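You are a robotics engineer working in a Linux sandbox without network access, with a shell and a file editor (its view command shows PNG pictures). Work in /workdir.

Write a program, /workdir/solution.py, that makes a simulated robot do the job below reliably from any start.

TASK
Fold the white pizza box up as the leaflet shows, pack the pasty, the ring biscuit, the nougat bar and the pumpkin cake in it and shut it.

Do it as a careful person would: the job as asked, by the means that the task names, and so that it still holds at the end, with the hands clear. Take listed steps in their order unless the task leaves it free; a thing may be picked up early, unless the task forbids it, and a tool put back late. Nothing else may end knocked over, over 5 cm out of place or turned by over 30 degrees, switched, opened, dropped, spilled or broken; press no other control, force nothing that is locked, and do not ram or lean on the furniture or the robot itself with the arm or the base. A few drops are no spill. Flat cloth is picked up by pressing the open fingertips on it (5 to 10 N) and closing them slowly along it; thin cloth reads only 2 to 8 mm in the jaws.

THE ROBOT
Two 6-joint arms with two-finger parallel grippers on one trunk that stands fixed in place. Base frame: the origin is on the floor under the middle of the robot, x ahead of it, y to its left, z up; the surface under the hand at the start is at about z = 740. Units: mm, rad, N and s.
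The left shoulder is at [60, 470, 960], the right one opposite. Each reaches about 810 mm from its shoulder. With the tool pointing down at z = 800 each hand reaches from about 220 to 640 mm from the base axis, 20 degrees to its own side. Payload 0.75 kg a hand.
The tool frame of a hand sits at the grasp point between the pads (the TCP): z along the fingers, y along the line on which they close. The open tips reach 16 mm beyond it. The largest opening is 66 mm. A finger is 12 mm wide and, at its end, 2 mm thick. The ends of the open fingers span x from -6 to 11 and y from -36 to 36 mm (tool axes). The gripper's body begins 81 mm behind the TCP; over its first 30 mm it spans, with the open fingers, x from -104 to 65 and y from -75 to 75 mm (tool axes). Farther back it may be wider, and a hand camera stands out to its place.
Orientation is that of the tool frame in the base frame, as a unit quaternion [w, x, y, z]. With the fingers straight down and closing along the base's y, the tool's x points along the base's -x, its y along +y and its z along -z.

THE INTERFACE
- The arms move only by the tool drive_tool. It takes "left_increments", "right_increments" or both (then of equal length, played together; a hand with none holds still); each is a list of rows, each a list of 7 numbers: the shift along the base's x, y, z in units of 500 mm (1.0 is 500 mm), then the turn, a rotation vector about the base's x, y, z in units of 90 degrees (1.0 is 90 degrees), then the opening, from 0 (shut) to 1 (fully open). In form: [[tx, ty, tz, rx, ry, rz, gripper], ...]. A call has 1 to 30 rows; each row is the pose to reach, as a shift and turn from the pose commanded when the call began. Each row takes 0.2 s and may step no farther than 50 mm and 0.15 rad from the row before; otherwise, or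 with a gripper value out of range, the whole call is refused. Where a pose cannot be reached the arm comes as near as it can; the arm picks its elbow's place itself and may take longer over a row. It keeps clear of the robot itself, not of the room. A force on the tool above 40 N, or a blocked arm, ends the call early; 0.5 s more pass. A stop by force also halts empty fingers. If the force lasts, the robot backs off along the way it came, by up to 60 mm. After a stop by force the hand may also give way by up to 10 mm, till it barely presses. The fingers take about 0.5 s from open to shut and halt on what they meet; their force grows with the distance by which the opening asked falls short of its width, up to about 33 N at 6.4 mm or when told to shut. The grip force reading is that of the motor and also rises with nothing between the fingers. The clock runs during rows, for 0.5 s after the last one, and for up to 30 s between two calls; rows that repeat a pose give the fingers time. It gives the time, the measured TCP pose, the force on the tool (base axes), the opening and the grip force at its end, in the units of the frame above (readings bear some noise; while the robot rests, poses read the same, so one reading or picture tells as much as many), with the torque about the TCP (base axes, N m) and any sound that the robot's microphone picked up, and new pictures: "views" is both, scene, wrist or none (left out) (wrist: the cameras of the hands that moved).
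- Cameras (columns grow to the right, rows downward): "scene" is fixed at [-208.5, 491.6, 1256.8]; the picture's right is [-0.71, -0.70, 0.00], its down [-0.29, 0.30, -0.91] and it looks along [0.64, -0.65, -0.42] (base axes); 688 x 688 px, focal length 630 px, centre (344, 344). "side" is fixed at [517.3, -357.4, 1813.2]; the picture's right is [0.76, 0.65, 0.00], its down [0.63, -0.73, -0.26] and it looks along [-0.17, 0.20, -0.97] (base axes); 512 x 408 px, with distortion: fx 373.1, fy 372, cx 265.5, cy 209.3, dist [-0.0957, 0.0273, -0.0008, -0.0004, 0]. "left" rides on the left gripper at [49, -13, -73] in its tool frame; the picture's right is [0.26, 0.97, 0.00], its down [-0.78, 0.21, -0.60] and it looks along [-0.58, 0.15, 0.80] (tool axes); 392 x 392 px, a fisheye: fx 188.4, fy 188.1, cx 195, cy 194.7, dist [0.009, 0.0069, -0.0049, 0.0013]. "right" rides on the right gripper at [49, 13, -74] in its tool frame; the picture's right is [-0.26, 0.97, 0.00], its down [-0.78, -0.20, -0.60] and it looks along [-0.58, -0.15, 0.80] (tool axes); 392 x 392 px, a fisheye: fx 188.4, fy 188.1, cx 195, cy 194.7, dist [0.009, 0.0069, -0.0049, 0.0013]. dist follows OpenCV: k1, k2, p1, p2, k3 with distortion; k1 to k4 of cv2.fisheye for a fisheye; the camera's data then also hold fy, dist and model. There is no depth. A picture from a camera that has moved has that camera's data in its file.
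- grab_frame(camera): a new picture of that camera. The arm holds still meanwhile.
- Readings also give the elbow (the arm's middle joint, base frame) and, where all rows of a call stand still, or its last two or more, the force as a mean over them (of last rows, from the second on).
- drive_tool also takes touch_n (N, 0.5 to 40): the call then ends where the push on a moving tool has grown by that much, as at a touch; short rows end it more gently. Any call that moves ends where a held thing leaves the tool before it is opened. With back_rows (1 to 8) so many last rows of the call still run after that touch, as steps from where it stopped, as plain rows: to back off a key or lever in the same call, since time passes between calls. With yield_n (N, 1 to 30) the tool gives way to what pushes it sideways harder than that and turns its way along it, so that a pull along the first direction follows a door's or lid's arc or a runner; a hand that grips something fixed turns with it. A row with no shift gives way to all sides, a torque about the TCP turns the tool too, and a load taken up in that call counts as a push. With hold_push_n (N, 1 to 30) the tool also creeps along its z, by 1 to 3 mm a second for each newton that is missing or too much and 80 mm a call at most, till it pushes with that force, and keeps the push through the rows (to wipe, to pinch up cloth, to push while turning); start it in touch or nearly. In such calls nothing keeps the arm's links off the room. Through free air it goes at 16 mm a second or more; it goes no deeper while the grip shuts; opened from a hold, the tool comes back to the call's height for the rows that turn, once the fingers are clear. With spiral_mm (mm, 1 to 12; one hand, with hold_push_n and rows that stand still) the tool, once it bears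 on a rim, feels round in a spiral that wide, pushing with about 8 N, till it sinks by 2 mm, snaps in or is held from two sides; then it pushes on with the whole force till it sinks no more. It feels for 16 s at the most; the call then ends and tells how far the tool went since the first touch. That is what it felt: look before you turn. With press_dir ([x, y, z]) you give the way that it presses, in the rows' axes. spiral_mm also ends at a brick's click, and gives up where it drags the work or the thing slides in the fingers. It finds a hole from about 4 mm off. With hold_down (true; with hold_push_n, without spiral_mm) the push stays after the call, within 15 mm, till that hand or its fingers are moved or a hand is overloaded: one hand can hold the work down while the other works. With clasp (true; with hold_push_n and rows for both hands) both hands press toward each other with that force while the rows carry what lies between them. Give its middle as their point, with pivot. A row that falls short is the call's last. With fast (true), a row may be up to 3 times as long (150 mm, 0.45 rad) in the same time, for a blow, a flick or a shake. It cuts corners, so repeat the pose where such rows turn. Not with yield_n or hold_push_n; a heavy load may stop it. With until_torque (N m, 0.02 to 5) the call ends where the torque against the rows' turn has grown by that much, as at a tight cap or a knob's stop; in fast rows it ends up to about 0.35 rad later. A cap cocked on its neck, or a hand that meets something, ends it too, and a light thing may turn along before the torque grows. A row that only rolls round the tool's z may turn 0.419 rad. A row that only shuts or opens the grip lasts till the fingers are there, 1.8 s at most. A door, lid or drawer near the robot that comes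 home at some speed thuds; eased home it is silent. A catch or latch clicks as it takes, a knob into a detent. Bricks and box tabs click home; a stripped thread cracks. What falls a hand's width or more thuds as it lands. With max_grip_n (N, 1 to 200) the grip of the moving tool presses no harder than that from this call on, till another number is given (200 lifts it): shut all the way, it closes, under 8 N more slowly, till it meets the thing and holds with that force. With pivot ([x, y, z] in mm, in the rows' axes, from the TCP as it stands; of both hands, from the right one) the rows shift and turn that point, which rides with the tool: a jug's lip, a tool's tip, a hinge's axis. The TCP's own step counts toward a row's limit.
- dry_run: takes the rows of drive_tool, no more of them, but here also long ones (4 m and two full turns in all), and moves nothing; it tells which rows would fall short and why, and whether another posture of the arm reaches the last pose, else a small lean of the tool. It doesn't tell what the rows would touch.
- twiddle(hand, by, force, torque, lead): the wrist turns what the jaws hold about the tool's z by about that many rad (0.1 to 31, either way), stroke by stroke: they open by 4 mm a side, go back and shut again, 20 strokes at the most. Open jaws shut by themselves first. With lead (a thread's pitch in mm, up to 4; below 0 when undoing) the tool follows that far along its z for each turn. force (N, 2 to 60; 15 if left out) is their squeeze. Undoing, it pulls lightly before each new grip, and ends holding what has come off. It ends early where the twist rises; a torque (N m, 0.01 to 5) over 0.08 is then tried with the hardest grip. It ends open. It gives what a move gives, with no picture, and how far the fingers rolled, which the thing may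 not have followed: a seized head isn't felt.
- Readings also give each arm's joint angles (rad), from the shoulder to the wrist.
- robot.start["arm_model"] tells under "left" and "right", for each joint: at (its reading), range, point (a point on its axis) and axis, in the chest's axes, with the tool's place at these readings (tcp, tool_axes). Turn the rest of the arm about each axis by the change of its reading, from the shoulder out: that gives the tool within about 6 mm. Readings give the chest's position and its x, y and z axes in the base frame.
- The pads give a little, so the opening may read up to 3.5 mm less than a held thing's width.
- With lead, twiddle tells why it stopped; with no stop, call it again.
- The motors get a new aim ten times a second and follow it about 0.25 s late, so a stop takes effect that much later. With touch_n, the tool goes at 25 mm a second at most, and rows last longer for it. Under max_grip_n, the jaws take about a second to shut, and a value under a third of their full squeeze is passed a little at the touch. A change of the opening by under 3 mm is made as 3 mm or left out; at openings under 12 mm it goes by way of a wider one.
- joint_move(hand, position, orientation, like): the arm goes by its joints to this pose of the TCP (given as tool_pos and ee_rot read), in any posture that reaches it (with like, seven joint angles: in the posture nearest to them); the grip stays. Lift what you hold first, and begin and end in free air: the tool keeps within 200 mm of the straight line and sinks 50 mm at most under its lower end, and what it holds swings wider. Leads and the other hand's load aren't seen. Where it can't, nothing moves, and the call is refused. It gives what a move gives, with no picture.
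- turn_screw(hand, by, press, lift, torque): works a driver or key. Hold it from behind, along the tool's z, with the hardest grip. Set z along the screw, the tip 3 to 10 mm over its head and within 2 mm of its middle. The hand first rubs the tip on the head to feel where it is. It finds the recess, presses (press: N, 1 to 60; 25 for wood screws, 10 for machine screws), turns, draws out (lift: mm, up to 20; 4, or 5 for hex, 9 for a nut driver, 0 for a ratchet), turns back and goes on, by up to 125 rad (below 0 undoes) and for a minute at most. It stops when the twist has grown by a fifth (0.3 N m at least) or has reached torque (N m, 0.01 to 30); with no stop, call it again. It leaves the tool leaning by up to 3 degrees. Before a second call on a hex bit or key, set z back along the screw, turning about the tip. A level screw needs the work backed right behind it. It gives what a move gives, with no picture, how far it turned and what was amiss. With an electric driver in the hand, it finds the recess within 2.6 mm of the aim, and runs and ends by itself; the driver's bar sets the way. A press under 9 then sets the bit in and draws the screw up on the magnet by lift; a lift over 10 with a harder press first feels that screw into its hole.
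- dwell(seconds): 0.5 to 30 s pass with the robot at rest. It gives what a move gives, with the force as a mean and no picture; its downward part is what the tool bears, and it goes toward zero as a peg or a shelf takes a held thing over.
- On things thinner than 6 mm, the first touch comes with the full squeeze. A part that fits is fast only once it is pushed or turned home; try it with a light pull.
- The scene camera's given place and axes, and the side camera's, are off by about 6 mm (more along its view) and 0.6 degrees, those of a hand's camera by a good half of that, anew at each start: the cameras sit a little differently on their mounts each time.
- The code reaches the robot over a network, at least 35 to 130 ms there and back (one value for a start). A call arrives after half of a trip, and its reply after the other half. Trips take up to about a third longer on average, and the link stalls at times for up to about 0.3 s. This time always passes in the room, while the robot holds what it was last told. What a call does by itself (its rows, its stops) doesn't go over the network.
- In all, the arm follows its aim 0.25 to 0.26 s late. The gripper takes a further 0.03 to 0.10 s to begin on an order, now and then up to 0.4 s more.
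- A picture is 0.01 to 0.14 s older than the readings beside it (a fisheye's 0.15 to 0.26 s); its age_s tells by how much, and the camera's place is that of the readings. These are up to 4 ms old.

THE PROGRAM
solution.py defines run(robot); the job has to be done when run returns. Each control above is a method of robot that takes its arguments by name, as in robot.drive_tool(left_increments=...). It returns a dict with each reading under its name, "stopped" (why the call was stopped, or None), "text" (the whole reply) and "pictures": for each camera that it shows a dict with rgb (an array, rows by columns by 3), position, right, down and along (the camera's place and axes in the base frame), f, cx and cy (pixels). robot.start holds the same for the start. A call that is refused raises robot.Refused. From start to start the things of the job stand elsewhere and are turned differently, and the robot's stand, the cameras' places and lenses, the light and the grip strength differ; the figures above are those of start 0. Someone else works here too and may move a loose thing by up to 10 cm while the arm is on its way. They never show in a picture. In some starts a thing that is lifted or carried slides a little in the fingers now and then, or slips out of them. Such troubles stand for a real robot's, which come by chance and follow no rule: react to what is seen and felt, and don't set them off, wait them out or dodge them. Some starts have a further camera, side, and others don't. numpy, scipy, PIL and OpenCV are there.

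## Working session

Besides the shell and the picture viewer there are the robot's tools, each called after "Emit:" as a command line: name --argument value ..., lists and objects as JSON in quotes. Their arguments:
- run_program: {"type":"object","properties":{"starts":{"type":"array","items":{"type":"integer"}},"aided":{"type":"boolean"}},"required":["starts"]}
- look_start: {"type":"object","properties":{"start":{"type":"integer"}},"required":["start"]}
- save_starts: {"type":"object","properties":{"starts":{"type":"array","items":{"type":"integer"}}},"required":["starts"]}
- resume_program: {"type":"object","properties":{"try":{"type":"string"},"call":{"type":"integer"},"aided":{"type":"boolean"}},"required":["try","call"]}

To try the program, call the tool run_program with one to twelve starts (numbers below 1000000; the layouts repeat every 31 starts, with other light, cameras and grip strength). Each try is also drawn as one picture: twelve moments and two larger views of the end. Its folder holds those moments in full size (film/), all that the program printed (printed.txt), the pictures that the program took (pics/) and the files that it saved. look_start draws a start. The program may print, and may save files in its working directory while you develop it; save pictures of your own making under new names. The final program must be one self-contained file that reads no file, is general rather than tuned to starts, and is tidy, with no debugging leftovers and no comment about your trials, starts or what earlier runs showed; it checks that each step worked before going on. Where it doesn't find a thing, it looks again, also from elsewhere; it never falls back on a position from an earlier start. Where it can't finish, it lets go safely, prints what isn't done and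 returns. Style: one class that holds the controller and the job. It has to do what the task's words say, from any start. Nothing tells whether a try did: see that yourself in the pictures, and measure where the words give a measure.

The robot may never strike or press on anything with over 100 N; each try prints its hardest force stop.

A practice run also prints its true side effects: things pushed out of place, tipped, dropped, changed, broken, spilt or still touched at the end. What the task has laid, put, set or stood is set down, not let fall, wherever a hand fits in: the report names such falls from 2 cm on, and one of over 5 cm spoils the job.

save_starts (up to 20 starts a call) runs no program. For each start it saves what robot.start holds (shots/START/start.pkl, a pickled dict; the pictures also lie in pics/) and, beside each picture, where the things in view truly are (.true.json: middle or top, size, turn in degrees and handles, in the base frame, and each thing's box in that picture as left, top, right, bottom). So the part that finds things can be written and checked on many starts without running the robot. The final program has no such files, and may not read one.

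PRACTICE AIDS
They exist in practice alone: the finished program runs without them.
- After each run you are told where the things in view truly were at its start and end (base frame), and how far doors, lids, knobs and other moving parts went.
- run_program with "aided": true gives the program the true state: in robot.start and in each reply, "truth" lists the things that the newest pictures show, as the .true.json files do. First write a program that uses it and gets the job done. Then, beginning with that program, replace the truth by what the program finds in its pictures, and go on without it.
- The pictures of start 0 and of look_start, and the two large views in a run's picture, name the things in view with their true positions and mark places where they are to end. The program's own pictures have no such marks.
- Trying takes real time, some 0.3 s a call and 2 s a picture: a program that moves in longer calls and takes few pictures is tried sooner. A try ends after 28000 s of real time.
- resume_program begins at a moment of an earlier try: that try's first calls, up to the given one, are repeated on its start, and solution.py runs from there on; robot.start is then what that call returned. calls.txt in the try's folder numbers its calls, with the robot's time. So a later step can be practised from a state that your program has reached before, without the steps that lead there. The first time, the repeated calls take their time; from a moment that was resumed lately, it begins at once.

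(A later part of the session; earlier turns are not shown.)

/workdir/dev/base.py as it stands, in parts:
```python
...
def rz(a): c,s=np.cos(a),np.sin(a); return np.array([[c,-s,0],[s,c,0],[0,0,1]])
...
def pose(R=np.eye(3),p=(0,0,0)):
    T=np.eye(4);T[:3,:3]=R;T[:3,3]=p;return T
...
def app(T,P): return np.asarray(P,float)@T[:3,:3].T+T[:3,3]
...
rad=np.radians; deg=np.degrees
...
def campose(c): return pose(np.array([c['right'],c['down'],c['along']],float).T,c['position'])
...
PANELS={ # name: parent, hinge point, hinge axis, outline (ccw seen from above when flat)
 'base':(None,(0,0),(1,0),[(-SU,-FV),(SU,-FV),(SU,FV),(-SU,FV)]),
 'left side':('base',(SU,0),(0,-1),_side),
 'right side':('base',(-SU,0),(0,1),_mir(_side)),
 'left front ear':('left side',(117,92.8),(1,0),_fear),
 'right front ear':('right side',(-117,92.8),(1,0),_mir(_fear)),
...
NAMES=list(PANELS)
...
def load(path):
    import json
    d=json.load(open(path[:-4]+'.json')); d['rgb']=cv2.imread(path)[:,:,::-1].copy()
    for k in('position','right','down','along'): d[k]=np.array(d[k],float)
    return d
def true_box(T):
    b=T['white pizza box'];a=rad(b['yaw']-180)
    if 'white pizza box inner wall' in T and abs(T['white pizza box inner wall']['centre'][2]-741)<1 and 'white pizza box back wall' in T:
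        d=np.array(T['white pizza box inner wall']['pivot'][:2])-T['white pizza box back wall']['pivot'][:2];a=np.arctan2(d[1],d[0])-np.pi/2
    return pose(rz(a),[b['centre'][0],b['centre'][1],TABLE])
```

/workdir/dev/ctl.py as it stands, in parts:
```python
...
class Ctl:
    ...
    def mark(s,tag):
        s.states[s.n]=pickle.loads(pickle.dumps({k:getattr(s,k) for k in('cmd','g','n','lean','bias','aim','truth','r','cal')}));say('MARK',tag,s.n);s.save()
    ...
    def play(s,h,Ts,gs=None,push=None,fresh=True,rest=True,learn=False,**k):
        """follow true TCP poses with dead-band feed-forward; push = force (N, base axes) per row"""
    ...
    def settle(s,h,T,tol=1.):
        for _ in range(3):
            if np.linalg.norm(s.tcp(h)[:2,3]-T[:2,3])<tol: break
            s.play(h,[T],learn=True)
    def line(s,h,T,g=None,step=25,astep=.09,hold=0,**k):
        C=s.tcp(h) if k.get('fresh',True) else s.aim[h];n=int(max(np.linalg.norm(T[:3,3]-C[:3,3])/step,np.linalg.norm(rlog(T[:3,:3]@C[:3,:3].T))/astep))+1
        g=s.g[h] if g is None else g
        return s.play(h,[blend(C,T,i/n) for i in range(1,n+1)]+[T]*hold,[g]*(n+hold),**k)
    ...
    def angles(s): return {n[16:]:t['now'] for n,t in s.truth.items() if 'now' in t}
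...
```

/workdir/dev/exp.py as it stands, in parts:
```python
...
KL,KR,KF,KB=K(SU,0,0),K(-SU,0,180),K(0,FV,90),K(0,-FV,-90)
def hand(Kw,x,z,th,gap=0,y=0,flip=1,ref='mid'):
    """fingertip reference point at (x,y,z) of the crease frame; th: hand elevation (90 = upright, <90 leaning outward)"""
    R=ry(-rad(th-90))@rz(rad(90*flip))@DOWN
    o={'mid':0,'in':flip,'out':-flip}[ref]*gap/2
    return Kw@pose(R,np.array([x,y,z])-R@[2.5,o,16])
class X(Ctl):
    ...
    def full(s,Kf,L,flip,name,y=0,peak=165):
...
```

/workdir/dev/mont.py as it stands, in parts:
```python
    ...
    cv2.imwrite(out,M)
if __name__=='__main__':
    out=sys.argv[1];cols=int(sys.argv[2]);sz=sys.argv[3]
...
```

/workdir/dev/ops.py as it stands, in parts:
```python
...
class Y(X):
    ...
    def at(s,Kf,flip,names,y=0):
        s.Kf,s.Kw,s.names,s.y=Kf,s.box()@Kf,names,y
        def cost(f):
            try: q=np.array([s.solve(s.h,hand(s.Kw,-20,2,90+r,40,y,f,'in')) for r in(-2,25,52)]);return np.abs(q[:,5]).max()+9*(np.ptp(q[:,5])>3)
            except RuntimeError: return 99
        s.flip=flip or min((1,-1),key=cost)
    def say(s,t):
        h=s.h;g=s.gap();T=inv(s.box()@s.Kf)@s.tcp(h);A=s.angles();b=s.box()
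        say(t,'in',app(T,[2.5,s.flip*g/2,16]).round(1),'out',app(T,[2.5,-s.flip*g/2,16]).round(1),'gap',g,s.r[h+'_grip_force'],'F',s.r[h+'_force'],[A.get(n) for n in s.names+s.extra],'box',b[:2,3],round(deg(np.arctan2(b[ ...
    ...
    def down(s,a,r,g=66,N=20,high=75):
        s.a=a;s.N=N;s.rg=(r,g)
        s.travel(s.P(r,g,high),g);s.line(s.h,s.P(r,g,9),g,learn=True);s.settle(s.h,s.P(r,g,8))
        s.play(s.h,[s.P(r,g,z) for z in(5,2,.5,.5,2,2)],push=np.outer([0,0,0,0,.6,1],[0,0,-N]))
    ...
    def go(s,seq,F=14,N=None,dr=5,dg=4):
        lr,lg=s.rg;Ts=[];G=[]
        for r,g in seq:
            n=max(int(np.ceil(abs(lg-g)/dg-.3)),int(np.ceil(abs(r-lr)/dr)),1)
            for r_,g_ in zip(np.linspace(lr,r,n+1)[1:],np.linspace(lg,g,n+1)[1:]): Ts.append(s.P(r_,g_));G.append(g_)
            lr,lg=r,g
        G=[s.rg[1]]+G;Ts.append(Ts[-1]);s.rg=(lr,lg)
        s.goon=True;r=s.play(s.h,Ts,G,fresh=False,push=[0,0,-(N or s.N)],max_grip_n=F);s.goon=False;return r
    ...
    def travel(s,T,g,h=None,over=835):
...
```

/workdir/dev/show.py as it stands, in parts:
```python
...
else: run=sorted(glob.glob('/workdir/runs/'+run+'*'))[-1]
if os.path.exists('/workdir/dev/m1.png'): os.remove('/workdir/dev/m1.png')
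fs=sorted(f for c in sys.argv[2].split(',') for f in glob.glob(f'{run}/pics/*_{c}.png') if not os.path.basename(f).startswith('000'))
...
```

```bash
cd /workdir; cat > solution.py <<'E'
import sys; sys.path.insert(0,'/workdir/dev')
from ops import *
@main
def run(robot):
    c=Y(robot,CAL1,('029_start1',227));h='right'
    c.extra=['wall top','inner wall','left front ear','right front ear','left side','right side'];c.at(KF,0,['front wall'])
    T=lambda x,z,r,g:hand(c.Kw,x,z,90+r,g,0,c.flip,'in')
    A=c.angles();f=A['front wall'];d=f+A['wall top']+A['inner wall']
    def pt(f,d,r,g,rho=33,dz=0):
        f,d=rad(f),rad(d);x=56.4*np.cos(f)+rho*np.cos(d)+1.5*np.sin(d);return (x+1,1+56.4*np.sin(f)+rho*np.sin(d)-1.5*np.cos(d)+dz,r,g)
    way=[pt(f,d,5,64,dz=20),pt(f,d,5,64),pt(53,148,5,64),pt(60,157,5,64),pt(70,165,5,64),pt(80,171,5,64),pt(90,178,5,60),pt(93,190,8,52),pt(93,205,12,42),pt(92,220,12,34),pt(91,240,10,23)]
    c.travel(T(*way[0]),64);c.settle(h,T(*way[0]));c.goon=True
    for a,b in zip(way,way[1:]):
        W=np.linspace(a,b,5);r=c.play(h,[T(*w) for w in W[1:]]+[T(*b)],[w[3] for w in W],max_grip_n=30,push=[0,0,-3],fresh=False);c.say(f'{np.round(b)}')
        if c.r['right_force'][2]>16: break
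    c.mark('pre');c.pic('scene')
E
cat > dev/o.sh <<'E'
#!/bin/bash
d=$(ls -d /workdir/runs/* | tail -1); echo $d; cat $d/out.txt | sed 's/  */ /g; s/\[ /[/g; s/\.0\b//g; s/\. / /g; s/\.\]/]/g; s/, / /g' | cut -c1-200
E
```

```text
(no output)
```

Emit:
resume_program --try "029_start1" --call 227 --aided true

```text
start 1: the program ran to its end; ended at 509 s after 12 calls; force stops 0; side effects: bake box inner is still touched; picture: runs/033_start1/film.png
truly, at the start (base frame, mm): white pizza box middle [369.0, -197.0, 741.0], turned 172.0 degrees; pasty middle [497.0, 80.0, 754.0], turned -160.0 degrees; white pizza box inside top [369.0, -199.0, 742.0], turned 172.0 degrees; ring biscuit middle [487.0, 157.0, 753.0], turned -164.0 degrees; nougat bar middle [452.0, 218.0, 753.0], turned -167.0 degrees; pumpkin cake middle [446.0, 276.0, 754.0], turned -162.0 degrees; white pizza box front wall middle [385.0, -77.0, 741.0], turned to -0.0 degrees (shut 90.0, open 0.0); white pizza box wall top middle [389.0, -49.0, 741.0], turned to -0.0 degrees (shut 90.0, open 0.0); white pizza box right front ear middle [270.0, -61.0, 741.0], turned to -0.0 degrees (shut 90.0, open 0.0); white pizza box inner wall middle [393.0, -22.0, 741.0], turned to 0.0 degrees (shut 90.0, open 0.0); baking sheet middle [470.0, 175.0, 744.0], turned -164.0 degrees; white pizza box right side middle [253.0, -181.0, 741.0], turned to 0.0 degrees (shut 90.0, open 0.0); white pizza box left front ear middle [501.0, -92.0, 741.0], turned to -0.0 degrees (shut 90.0, open 0.0); white pizza box left side middle [484.0, -213.0, 741.0], turned to 0.0 degrees (shut 90.0, open 0.0); white pizza box back wall middle [352.0, -317.0, 741.0], turned to -0.0 degrees (shut 90.0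, open 0.0); white pizza box right back ear middle [237.0, -301.0, 741.0], turned to 0.0 degrees (shut 90.0, open 0.0)
truly, at the end (base frame, mm): white pizza box middle [382.0, -227.0, 741.0], turned 178.0 degrees; pasty middle [497.0, 80.0, 754.0], turned -160.0 degrees; white pizza box inside top [382.0, -228.0, 742.0], turned 178.0 degrees; ring biscuit middle [487.0, 157.0, 753.0], turned -164.0 degrees; nougat bar middle [452.0, 218.0, 753.0], turned -167.0 degrees; pumpkin cake middle [446.0, 276.0, 754.0], turned -162.0 degrees; white pizza box inner wall middle [385.0, -151.0, 792.0], turned to 101.3 degrees (shut 90.0, open 0.0); white pizza box wall top middle [387.0, -127.0, 795.0], turned to 6.2 degrees (shut 90.0, open 0.0); white pizza box front wall middle [386.0, -129.0, 767.0], turned to 84.4 degrees (shut 90.0, open 0.0); white pizza box left front ear middle [453.0, -156.0, 766.0], turned to 128.8 degrees (shut 90.0, open 0.0); white pizza box right front ear middle [318.0, -150.0, 766.0], turned to 129.5 degrees (shut 90.0, open 0.0); white pizza box left side middle [473.0, -231.0, 767.0], turned to 91.8 degrees (shut 90.0, open 0.0); white pizza box right side middle [292.0, -223.0, 767.0], turned to 91.9 degrees (shut 90.0, open 0.0); white pizza box left back ear middle [441.0, -327.0, 765.0], turned to 79.5 degrees (shut 90.0, open 0.0); white pizza box right back ear middle [314.0, -324.0, 765.0], turned to 74.6 degrees (shut 90.0, open 0.0); white pizza box back wall middle [377.0, -348.0, 741.0], turned to -0.0 degrees (shut 90.0, open 0.0)
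truly, parts that move: white pizza box front wall turns from 90 (shut) to 0 (open) degrees: -0 at the start, -0 to 84.5 on the way, 84.4 at the end; white pizza box wall top turns from 90 (shut) to 0 (open) degrees: -0 at the start, -0 to 6.2 on the way, 6.2 at the end; white pizza box right front ear turns from 90 (shut) to 0 (open) degrees: -0 at the start, -0 to 129.5 on the way, 129.5 at the end; white pizza box inner wall turns from 90 (shut) to 0 (open) degrees: 0 at the start, 0 to 101.3 on the way, 101.3 at the end; white pizza box right side turns from 90 (shut) to 0 (open) degrees: 0 at the start, 0 to 91.9 on the way, 91.9 at the end; white pizza box left front ear turns from 90 (shut) to 0 (open) degrees: -0 at the start, -0 to 128.8 on the way, 128.8 at the end; white pizza box left side turns from 90 (shut) to 0 (open) degrees: 0 at the start, 0 to 91.8 on the way, 91.8 at the end; white pizza box back wall turns from 90 (shut) to 0 (open) degrees: -0 at the start, -0 to -0 on the way, -0 at the end
```

```bash
cd /workdir; dev/o.sh
```

```text
/workdir/runs/033_start1
[16 71 5 64] in [15.5 0.4 70.2] out [79.3 0.5 75.3] gap 64 0 F [0.2 1.3 2.6] [50.9 4.2 80.4 87 86.8 77.1 77.1] box [377 -233] -2
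[8 65 5 64] in [5.4 1.7 60.7] out [69.2 2 65.3] gap 64 0.1 F [3.8 5 -1.6] [54.3 5.5 98.7 87 86.8 77.1 77.1] box [377 -233] -2
[-1 64 5 64] in [-1 1.9 60.5] out [62.5 2.3 65.4] gap 63.7 0 F [4.2 4.8 0.2] [59.4 5.6 99.2 92.6 92.7 77.1 77.1] box [377 -233] -2
[-11 64 5 64] in [-8.7 2.5 60.5] out [55.1 2.4 65.7] gap 64 0 F [3.7 4.1 -0.5] [64.6 5.6 98.7 99.7 99.7 77.6 77.6] box [377 -236] -2
[-22 63 5 64] in [-15.2 1.9 59.7] out [48.3 2.1 64.8] gap 63.7 0 F [3.3 5.1 -1.2] [69.1 5.6 98.4 105.8 105.8 78.6 78.6] box [376 -240] -2
[-32 60 5 60] in [-22.5 2.1 57.9] out [38 2.1 63 ] gap 60.8 0 F [3.2 3.5 -0.8] [74.9 5.7 98.1 113.9 114 80.9 80.9] box [377 -243] -2
[-35 53 8 52] in [-24.5 2 56 ] out [28.7 1.9 63.4] gap 53.8 0.1 F [1.2 1.5 4.7] [76.9 5.8 99.4 116.9 117.1 83.4 83.4] box [377 -243] -2
[-32 45 12 42] in [-26.9 2 53.8] out [14.3 2.1 62.9] gap 42.2 0.6 F [-0.7 -1.4 12.5] [79.5 6.1 100.8 121.2 121.9 87.1 87.1] box [380 -238] -2
[-27 37 12 34] in [-31.4 1.1 50.5] out [1.7 1.1 58 ] gap 33.9 0.4 F [-6 -8.9 22.9] [84.5 6.2 101.3 128.8 129.5 91.8 91.9] box [382 -227] -2
MARK pre 238
```

```bash
cd /workdir; cat > solution.py <<'E'
import sys; sys.path.insert(0,'/workdir/dev')
from ops import *
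@main
def run(robot):
    c=Y(robot,CAL1,('029_start1',227));h='right'
    c.extra=['wall top','inner wall','left front ear','right front ear','left side','right side'];c.at(KF,0,['front wall'])
    T=lambda x,z,r,g,N=0:hand(c.Kw,x,z,90+r,g,0,c.flip,'in')
    A=c.angles();f=A['front wall'];d=f+A['wall top']+A['inner wall']
    def pt(f,d,r,g,N,dx=0,rho=43,dz=0):
        f,d=rad(f),rad(d);x=56.4*np.cos(f)+rho*np.cos(d)+1.5*np.sin(d);return (x+1+dx,1+56.4*np.sin(f)+rho*np.sin(d)-1.5*np.cos(d)+dz,r,g,N)
    way=[pt(f,d,-18,39,0,dz=20),pt(f,d,-18,39,0),pt(54,150,-18,39,1),pt(61,158,-18,39,2,-2),pt(68,163,-18,39,4,-4),pt(75,165,-15,39,8,-6),pt(83,168,-12,39,12,-8),pt(91,171,-9,39,12,-10),pt(91,186,6,39,12,-10),pt(91,200,20,39,10,-10)]
    c.travel(T(*way[0]),39);c.settle(h,T(*way[0]));c.goon=True
    for a,b in zip(way,way[1:]):
        W=np.linspace(a,b,5);W=np.r_[W,W[-1:]];r=c.play(h,[T(*w) for w in W[1:]],W[:-1,3],max_grip_n=30,push=np.outer(W[1:,4],[0,0,-1]),fresh=False);c.say(f'{np.round(b)}')
        if c.r['right_force'][2]>26: break
    c.mark('pre');c.pic('scene')
E
```

```text
(no output)
```

Emit:
resume_program --try "029_start1" --call 227 --aided true

```text
start 1: the program ran to its end; ended at 507 s after 11 calls; force stops 0; side effects: bake box inner is still touched; picture: runs/034_start1/film.png
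truly, at the start (base frame, mm): white pizza box middle [369.0, -197.0, 741.0], turned 172.0 degrees; pasty middle [497.0, 80.0, 754.0], turned -160.0 degrees; white pizza box inside top [369.0, -199.0, 742.0], turned 172.0 degrees; ring biscuit middle [487.0, 157.0, 753.0], turned -164.0 degrees; nougat bar middle [452.0, 218.0, 753.0], turned -167.0 degrees; pumpkin cake middle [446.0, 276.0, 754.0], turned -162.0 degrees; white pizza box front wall middle [385.0, -77.0, 741.0], turned to -0.0 degrees (shut 90.0, open 0.0); white pizza box wall top middle [389.0, -49.0, 741.0], turned to -0.0 degrees (shut 90.0, open 0.0); white pizza box right front ear middle [270.0, -61.0, 741.0], turned to -0.0 degrees (shut 90.0, open 0.0); white pizza box inner wall middle [393.0, -22.0, 741.0], turned to 0.0 degrees (shut 90.0, open 0.0); baking sheet middle [470.0, 175.0, 744.0], turned -164.0 degrees; white pizza box right side middle [253.0, -181.0, 741.0], turned to 0.0 degrees (shut 90.0, open 0.0); white pizza box left front ear middle [501.0, -92.0, 741.0], turned to -0.0 degrees (shut 90.0, open 0.0); white pizza box left side middle [484.0, -213.0, 741.0], turned to 0.0 degrees (shut 90.0, open 0.0); white pizza box back wall middle [352.0, -317.0, 741.0], turned to -0.0 degrees (shut 90.0, open 0.0); white pizza box right back ear middle [237.0, -301.0, 741.0], turned to 0.0 degrees (shut 90.0, open 0.0)
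truly, at the end (base frame, mm): white pizza box middle [371.0, -288.0, 741.0], turned 179.0 degrees; pasty middle [497.0, 80.0, 754.0], turned -160.0 degrees; white pizza box inside top [371.0, -290.0, 743.0], turned 179.0 degrees; ring biscuit middle [487.0, 157.0, 753.0], turned -164.0 degrees; nougat bar middle [452.0, 218.0, 753.0], turned -167.0 degrees; pumpkin cake middle [446.0, 276.0, 754.0], turned -162.0 degrees; white pizza box inner wall middle [374.0, -171.0, 792.0], turned to 99.2 degrees (shut 90.0, open 0.0); white pizza box wall top middle [375.0, -152.0, 776.0], turned to 6.3 degrees (shut 90.0, open 0.0); white pizza box front wall middle [374.0, -173.0, 758.0], turned to 40.5 degrees (shut 90.0, open 0.0); white pizza box right front ear middle [305.0, -190.0, 772.0], turned to 81.8 degrees (shut 90.0, open 0.0); white pizza box left front ear middle [442.0, -196.0, 772.0], turned to 86.9 degrees (shut 90.0, open 0.0); white pizza box right side middle [274.0, -286.0, 766.0], turned to 77.3 degrees (shut 90.0, open 0.0); white pizza box left side middle [468.0, -291.0, 766.0], turned to 77.1 degrees (shut 90.0, open 0.0); white pizza box left back ear middle [439.0, -388.0, 772.0], turned to 79.5 degrees (shut 90.0, open 0.0); white pizza box right back ear middle [298.0, -387.0, 772.0], turned to 74.6 degrees (shut 90.0, open 0.0); white pizza box back wall middle [368.0, -409.0, 741.0], turned to -0.0 degrees (shut 90.0, open 0.0)
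truly, parts that move: white pizza box front wall turns from 90 (shut) to 0 (open) degrees: -0 at the start, -0 to 59.6 on the way, 40.5 at the end; white pizza box wall top turns from 90 (shut) to 0 (open) degrees: -0 at the start, -0 to 6.4 on the way, 6.3 at the end; white pizza box right front ear turns from 90 (shut) to 0 (open) degrees: -0 at the start, -0 to 86.8 on the way, 81.8 at the end; white pizza box inner wall turns from 90 (shut) to 0 (open) degrees: 0 at the start, 0 to 102 on the way, 99.2 at the end; white pizza box right side turns from 90 (shut) to 0 (open) degrees: 0 at the start, 0 to 77.3 on the way, 77.3 at the end; white pizza box left front ear turns from 90 (shut) to 0 (open) degrees: -0 at the start, -0 to 87 on the way, 86.9 at the end; white pizza box left side turns from 90 (shut) to 0 (open) degrees: 0 at the start, 0 to 77.1 on the way, 77.1 at the end; white pizza box back wall turns from 90 (shut) to 0 (open) degrees: -0 at the start, -0 to -0 on the way, -0 at the end
```

```bash
cd /workdir; dev/o.sh
```

```text
/workdir/runs/034_start1
[10 79 -18 39 0] in [10.3 0.5 81.2] out [47.4 0.5 69.1] gap 39 0.2 F [0.6 -0.7 1.9] [50.9 4 75.2 87 86.8 77.1 77.1] box [377 -233] -2
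[-2 69 -18 39 1] in [-3.4 0.9 67.3] out [33.5 1.1 54.8] gap 39 0.1 F [4.8 6.8 -1.5] [53.2 5.1 95 87 86.8 77.1 77.1] box [377 -233] -2
[-13 68 -18 39 2] in [-14.1 1.4 65.6] out [22.9 1.6 53.3] gap 39 0 F [5.9 6.6 -1] [59.6 5.5 96.3 87 86.8 77.1 77.1] box [377 -233] -2
[-23 67 -18 39 4] in [-15.6 1.6 65.8] out [21.8 2.1 53.5] gap 39.4 0.4 F [5.4 6.8 1.9] [58.6 5.8 97.2 87 86.7 77.1 77.1] box [377 -240] -2
[-32 68 -15 39 8] in [-7.5 1.5 59.6] out [30.3 1.9 48.6] gap 39.4 0.3 F [4.9 6.1 0.4] [48.3 6.3 99.8 86.9 81.8 77.1 77.3] box [374 -260] -2
[-42 67 -12 39 12] in [-3.3 1.6 54.1] out [35.1 1.4 45 ] gap 39.4 0.3 F [4.3 6.5 -1.1] [41.3 6.3 100.9 86.9 81.8 77.1 77.3] box [372 -277] -1
[-52 66 -9 39 12] in [-4.9 3.3 53 ] out [33.8 3.6 45.7] gap 39.4 0.1 F [3.8 4.5 -0.4] [41.8 6.3 101.2 86.9 81.8 77.1 77.3] box [372 -287] -2
[-53 54 6 39 12] in [-4.8 1.5 41.5] out [34.5 1 44.6] gap 39.4 0.1 F [3.7 5.3 -0.5] [39.7 6.4 102 86.9 81.8 77.1 77.3] box [371 -288] -1
[-51 44 20 39 10] in [-2.4 2.5 32.3] out [34.9 1.9 44.8] gap 39.4 0.2 F [3.1 2.7 -1.2] [40.5 6.3 99.2 86.9 81.8 77.1 77.3] box [371 -288] -1
MARK pre 237
```

```bash
cd /workdir
cat > solution.py <<'E'
import sys; sys.path.insert(0,'/workdir/dev')
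from ops import *
@main
def run(robot):
    c=Y(robot,CAL1,('032_start1',248));h='right'
    c.extra=['wall top','inner wall'];c.at(KF,0,['front wall'])
    c.down(5,-1,N=16);c.say('down')
    for s in([(-1,45)],[(-1,30)],[(-1,45),(12,39)],[(-1,45),(12,39),(25,38)],[(-1,45),(12,39),(25,38),(36,37)]):
        c.go(s);c.say(f'{s[-1]}');c.go([(s[-1][0],min(66,s[-1][1]+20)),(-1,66)]);c.say('rel')
E
```

```text
(no output)
```

Emit:
resume_program --try "032_start1" --call 248 --aided true

```text
start 1: the program ran to its end; ended at 563 s after 16 calls; force stops 0; side effects: bake box is still touched; picture: runs/035_start1/film.png
truly, at the start (base frame, mm): white pizza box middle [369.0, -197.0, 741.0], turned 172.0 degrees; pasty middle [497.0, 80.0, 754.0], turned -160.0 degrees; white pizza box inside top [369.0, -199.0, 742.0], turned 172.0 degrees; ring biscuit middle [487.0, 157.0, 753.0], turned -164.0 degrees; nougat bar middle [452.0, 218.0, 753.0], turned -167.0 degrees; pumpkin cake middle [446.0, 276.0, 754.0], turned -162.0 degrees; white pizza box front wall middle [385.0, -77.0, 741.0], turned to -0.0 degrees (shut 90.0, open 0.0); white pizza box wall top middle [389.0, -49.0, 741.0], turned to -0.0 degrees (shut 90.0, open 0.0); white pizza box right front ear middle [270.0, -61.0, 741.0], turned to -0.0 degrees (shut 90.0, open 0.0); white pizza box inner wall middle [393.0, -22.0, 741.0], turned to 0.0 degrees (shut 90.0, open 0.0); baking sheet middle [470.0, 175.0, 744.0], turned -164.0 degrees; white pizza box right side middle [253.0, -181.0, 741.0], turned to 0.0 degrees (shut 90.0, open 0.0); white pizza box left front ear middle [501.0, -92.0, 741.0], turned to -0.0 degrees (shut 90.0, open 0.0); white pizza box left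 side middle [484.0, -213.0, 741.0], turned to 0.0 degrees (shut 90.0, open 0.0); white pizza box back wall middle [352.0, -317.0, 741.0], turned to -0.0 degrees (shut 90.0, open 0.0); white pizza box right back ear middle [237.0, -301.0, 741.0], turned to 0.0 degrees (shut 90.0, open 0.0)
truly, at the end (base frame, mm): white pizza box middle [372.0, -299.0, 741.0], turned 178.0 degrees; pasty middle [497.0, 80.0, 754.0], turned -160.0 degrees; white pizza box inside top [372.0, -300.0, 743.0], turned 178.0 degrees; ring biscuit middle [487.0, 157.0, 753.0], turned -164.0 degrees; nougat bar middle [452.0, 218.0, 753.0], turned -167.0 degrees; pumpkin cake middle [446.0, 276.0, 754.0], turned -162.0 degrees; white pizza box front wall middle [376.0, -182.0, 756.0], turned to 35.0 degrees (shut 90.0, open 0.0); white pizza box wall top middle [376.0, -159.0, 772.0], turned to 4.4 degrees (shut 90.0, open 0.0); white pizza box inner wall middle [376.0, -169.0, 796.0], turned to 80.0 degrees (shut 90.0, open 0.0); white pizza box left front ear middle [443.0, -207.0, 772.0], turned to 87.1 degrees (shut 90.0, open 0.0); white pizza box right front ear middle [307.0, -202.0, 772.0], turned to 87.0 degrees (shut 90.0, open 0.0); white pizza box left side middle [469.0, -302.0, 766.0], turned to 77.1 degrees (shut 90.0, open 0.0); white pizza box right side middle [275.0, -295.0, 766.0], turned to 77.1 degrees (shut 90.0, open 0.0); white pizza box left back ear middle [439.0, -399.0, 772.0], turned to 79.3 degrees (shut 90.0, open 0.0); white pizza box right back ear middle [298.0, -396.0, 772.0], turned to 74.4 degrees (shut 90.0, open 0.0); white pizza box back wall middle [368.0, -419.0, 741.0], turned to -0.0 degrees (shut 90.0, open 0.0)
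truly, parts that move: white pizza box front wall turns from 90 (shut) to 0 (open) degrees: -0 at the start, -0 to 81.2 on the way, 35 at the end; white pizza box wall top turns from 90 (shut) to 0 (open) degrees: -0 at the start, -0 to 13.3 on the way, 4.4 at the end; white pizza box right front ear turns from 90 (shut) to 0 (open) degrees: -0 at the start, -0 to 87.2 on the way, 87 at the end; white pizza box inner wall turns from 90 (shut) to 0 (open) degrees: 0 at the start, 0 to 96 on the way, 80 at the end; white pizza box right side turns from 90 (shut) to 0 (open) degrees: 0 at the start, 0 to 77.1 on the way, 77.1 at the end; white pizza box left front ear turns from 90 (shut) to 0 (open) degrees: -0 at the start, -0 to 87.2 on the way, 87.1 at the end; white pizza box left side turns from 90 (shut) to 0 (open) degrees: 0 at the start, 0 to 77.1 on the way, 77.1 at the end; white pizza box back wall turns from 90 (shut) to 0 (open) degrees: -0 at the start, -0.1 to 0.3 on the way, -0 at the end
```

```bash
cd /workdir; dev/o.sh
```

```text
/workdir/runs/035_start1
down in [-5.1 0.7 2.3] out [60.4 1 1 ] gap 65.6 0 F [3.2 3.3 7.8] [22 4.3 78.7] box [373 -293] -2
(-1 45) in [-3.1 1.7 2.2] out [42.3 2 1.2] gap 45.4 0 F [5.1 7 10.1] [37.8 4.4 80.3] box [373 -295] -2
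rel in [-4 0.9 2.2] out [61.2 1.4 0.3] gap 65.3 0.8 F [-3.5 -3.9 19.8] [34.2 4.4 80.3] box [372 -296] -2
(-1 30) in [-0.7 1.4 2.4] out [28.7 1.5 1.9] gap 29.4 0 F [4.3 4.4 11.3] [55.1 4.4 80.3] box [372 -297] -2
rel in [-0.9 1.6 2.4] out [65 2.1 0.6] gap 65.9 0.5 F [-4.3 -4.5 21.2] [34.2 4.4 80.3] box [372 -300] -2
(12 39) in [-2 1.4 2.6] out [36.6 1.5 10.4] gap 39.4 0.6 F [2.2 -0.7 15.8] [55.3 4.4 80.3] box [372 -299] -2
rel in [-0.3 1.6 2.2] out [65.5 1.5 0.4] gap 65.9 0.9 F [-3.4 -3.7 19.9] [34.2 4.4 80.3] box [372 -300] -2
(25 38) in [-2.6 1.4 2.6] out [33.1 1.3 19.1] gap 39.4 0 F [1.3 -3.4 16.3] [68 4.4 80.3] box [372 -299] -2
rel in [-1 1.1 2.3] out [62.7 0.8 0.7] gap 63.7 0.3 F [-2.1 -2.5 19.7] [34.2 4.4 80.3] box [372 -299] -2
(36 37) in [-1.7 1.1 2.7] out [28.5 0.5 24.7] gap 37.4 0 F [2.1 -5.1 22.1] [81.2 4.4 80] box [372 -299] -2
rel in [0.2 0.4 2.2] out [65.2 0.2 0.5] gap 65 0.1 F [-1.9 -0.6 18.4] [35 4.4 80] box [372 -299] -2
```

```bash
cd /workdir
cat > dev/lay.py <<'E'
import sys,json,glob; sys.path.insert(0,'/workdir/dev')
from base import *
def truth(i):
    T={}
    for f in glob.glob(f'/workdir/shots/{i}/pics/*.true.json'):
        d=json.load(open(f));d=d if isinstance(d,list) else d.get('things',d)
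        for t in d: T[t['name']]=t
    return T
if __name__=='__main__':
    W=np.full((4*400,8*300,3),255,np.uint8);names=set()
    for i in range(31):
        T=truth(i);names|=set(T);im=np.full((400,300,3),255,np.uint8);P=lambda p:np.int32(np.c_[(np.array(p)[:,0]-50)/3,(500-np.array(p)[:,1])/3])
        B=true_box(T)
        for n in NAMES: cv2.polylines(im,[P(app(B,np.c_[PANELS[n][3],np.zeros(len(PANELS[n][3]))]))],True,(0,0,0))
        for n,t in T.items():
            if 'pizza' in n: continue
            a,b=t['size'][:2];Q=np.array([[a,b,0],[-a,b,0],[-a,-b,0],[a,-b,0]])/2
            cv2.polylines(im,[P(app(pose(rz(rad(t['yaw'])),t['centre']),Q))],True,(0,0,255) if 'leaf' in n else (255,0,0))
        cv2.circle(im,tuple(map(int,P([[60,470]])[0])),int(700/3),(0,180,0));cv2.circle(im,tuple(map(int,P([[60,-470]])[0])),200,(0,180,180));cv2.line(im,(38,0),(38,400),(150,150,150))
        cv2.putText(im,str(i),(200,20),0,.7,(0,0,0),2);cv2.rectangle(im,(0,0),(299,399),(0,0,0));W[i//8*400:i//8*400+400,i%8*300:i%8*300+300]=im
    cv2.imwrite('dev/m1.png',cv2.resize(W,None,fx=.8,fy=.8,interpolation=cv2.INTER_AREA));print([n for n in names if 'pizza' not in n])
E
python3 dev/lay.py
```

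```text
['ring biscuit', 'pasty', 'pumpkin cake', 'baking sheet', 'nougat bar', 'box leaflet']
```

View /workdir/dev/m1.png

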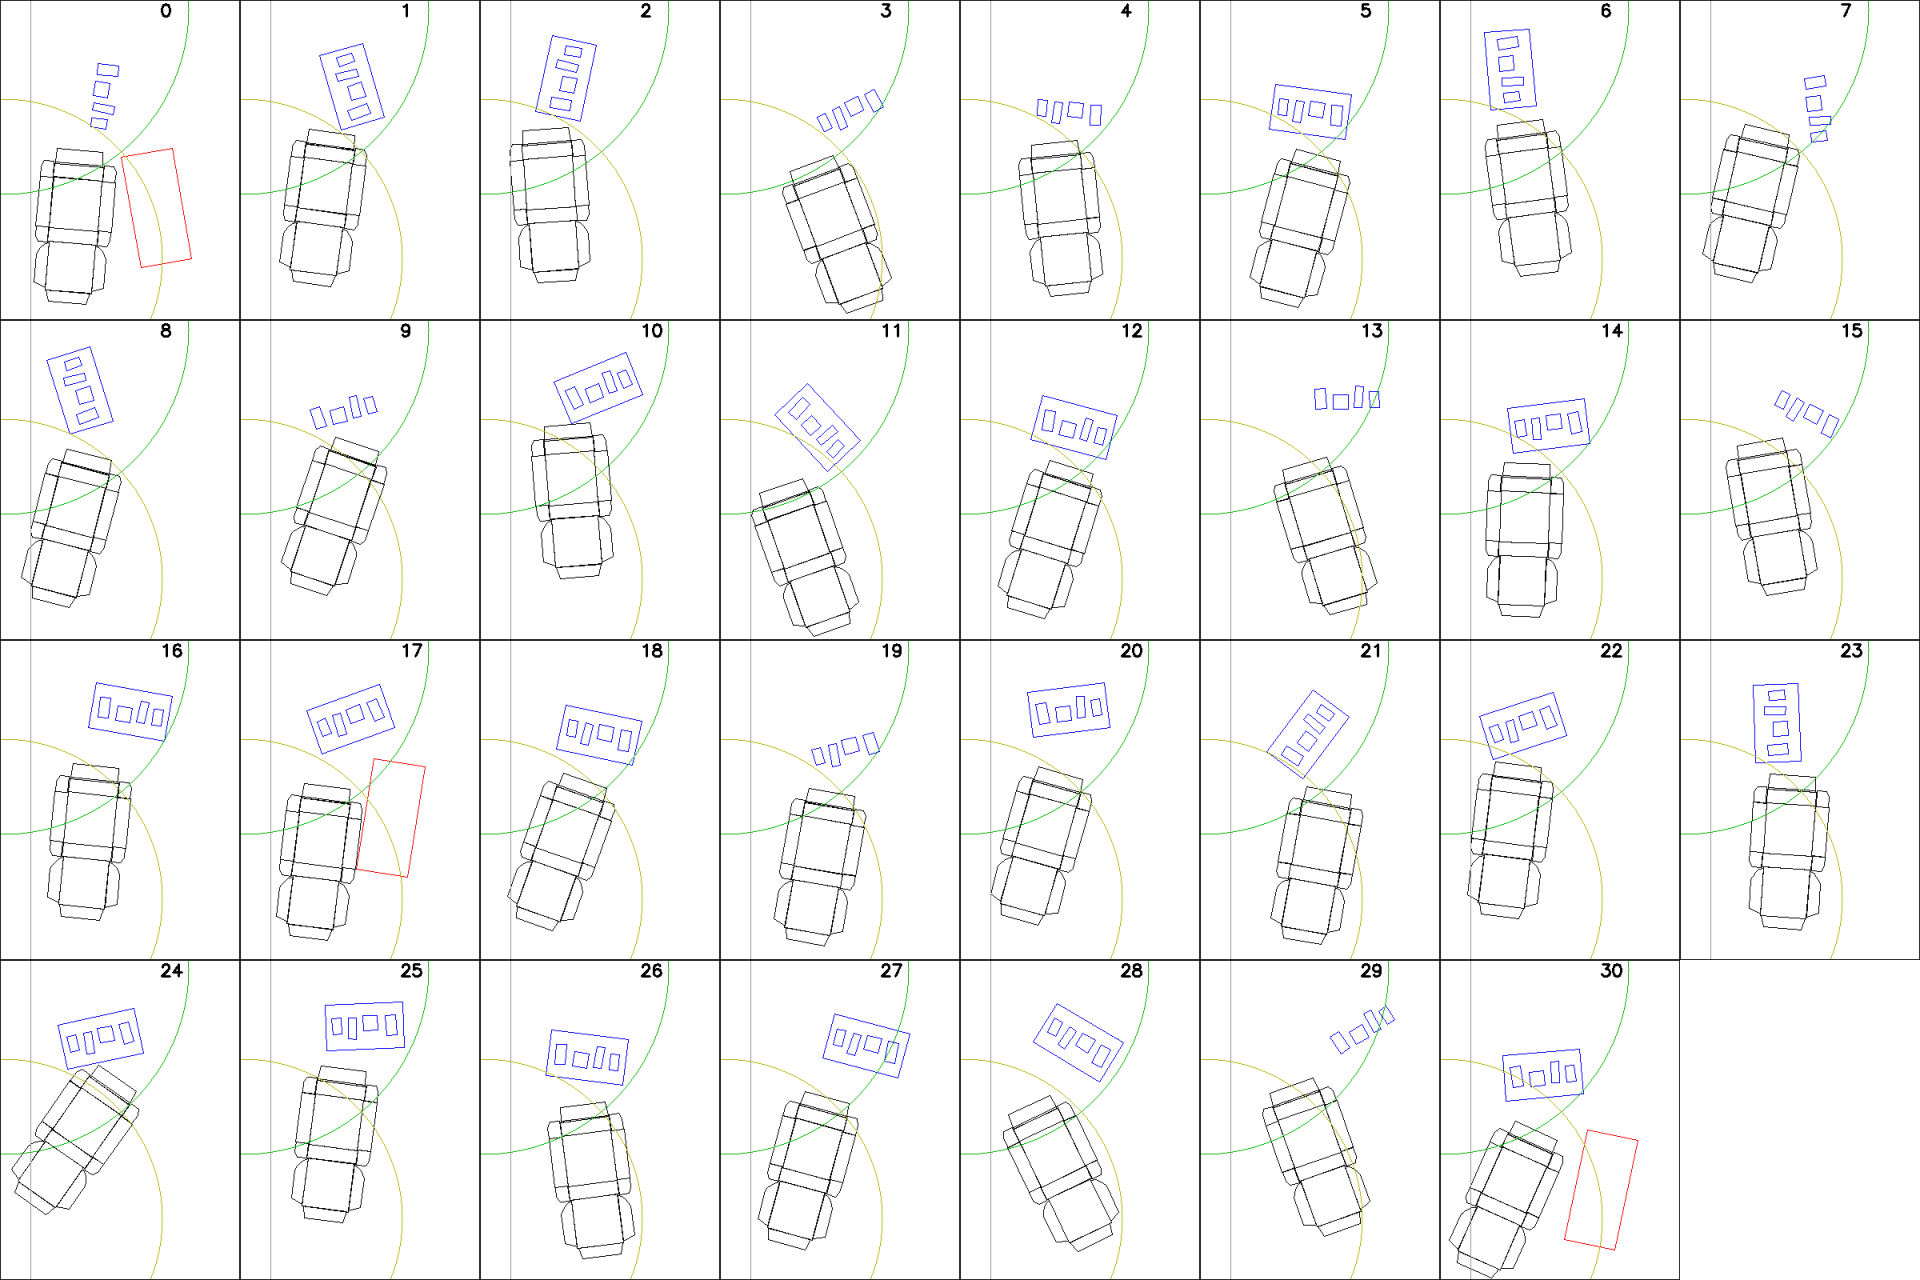

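```bash
cd /workdir; cat > dev/t5.py <<'E'
from lay import *
W=np.zeros((4*330,8*240,3),np.uint8)
X,Y=np.meshgrid(np.arange(240)*4+20.,500-np.arange(330)*4.)
for i in range(31):
    c=load(f'/workdir/shots/{i}/pics/000_side.png');px=pix(c,app(inv(campose(c)),np.dstack([X,Y,0*X+740]))).astype(np.float32)
    im=cv2.remap(c['rgb'][:,:,::-1].copy(),px[...,0],px[...,1],cv2.INTER_LINEAR);cv2.putText(im,str(i),(5,20),0,.6,(0,255,0),2)
    for x in(300,500,700): cv2.line(im,((x-20)//4,320),((x-20)//4,330),(0,255,0))
    W[i//8*330:i//8*330+330,i%8*240:i%8*240+240]=im
cv2.imwrite('/workdir/dev/m1.png',W)
E
cd dev; python3 t5.py
```

```text
(no output)
```

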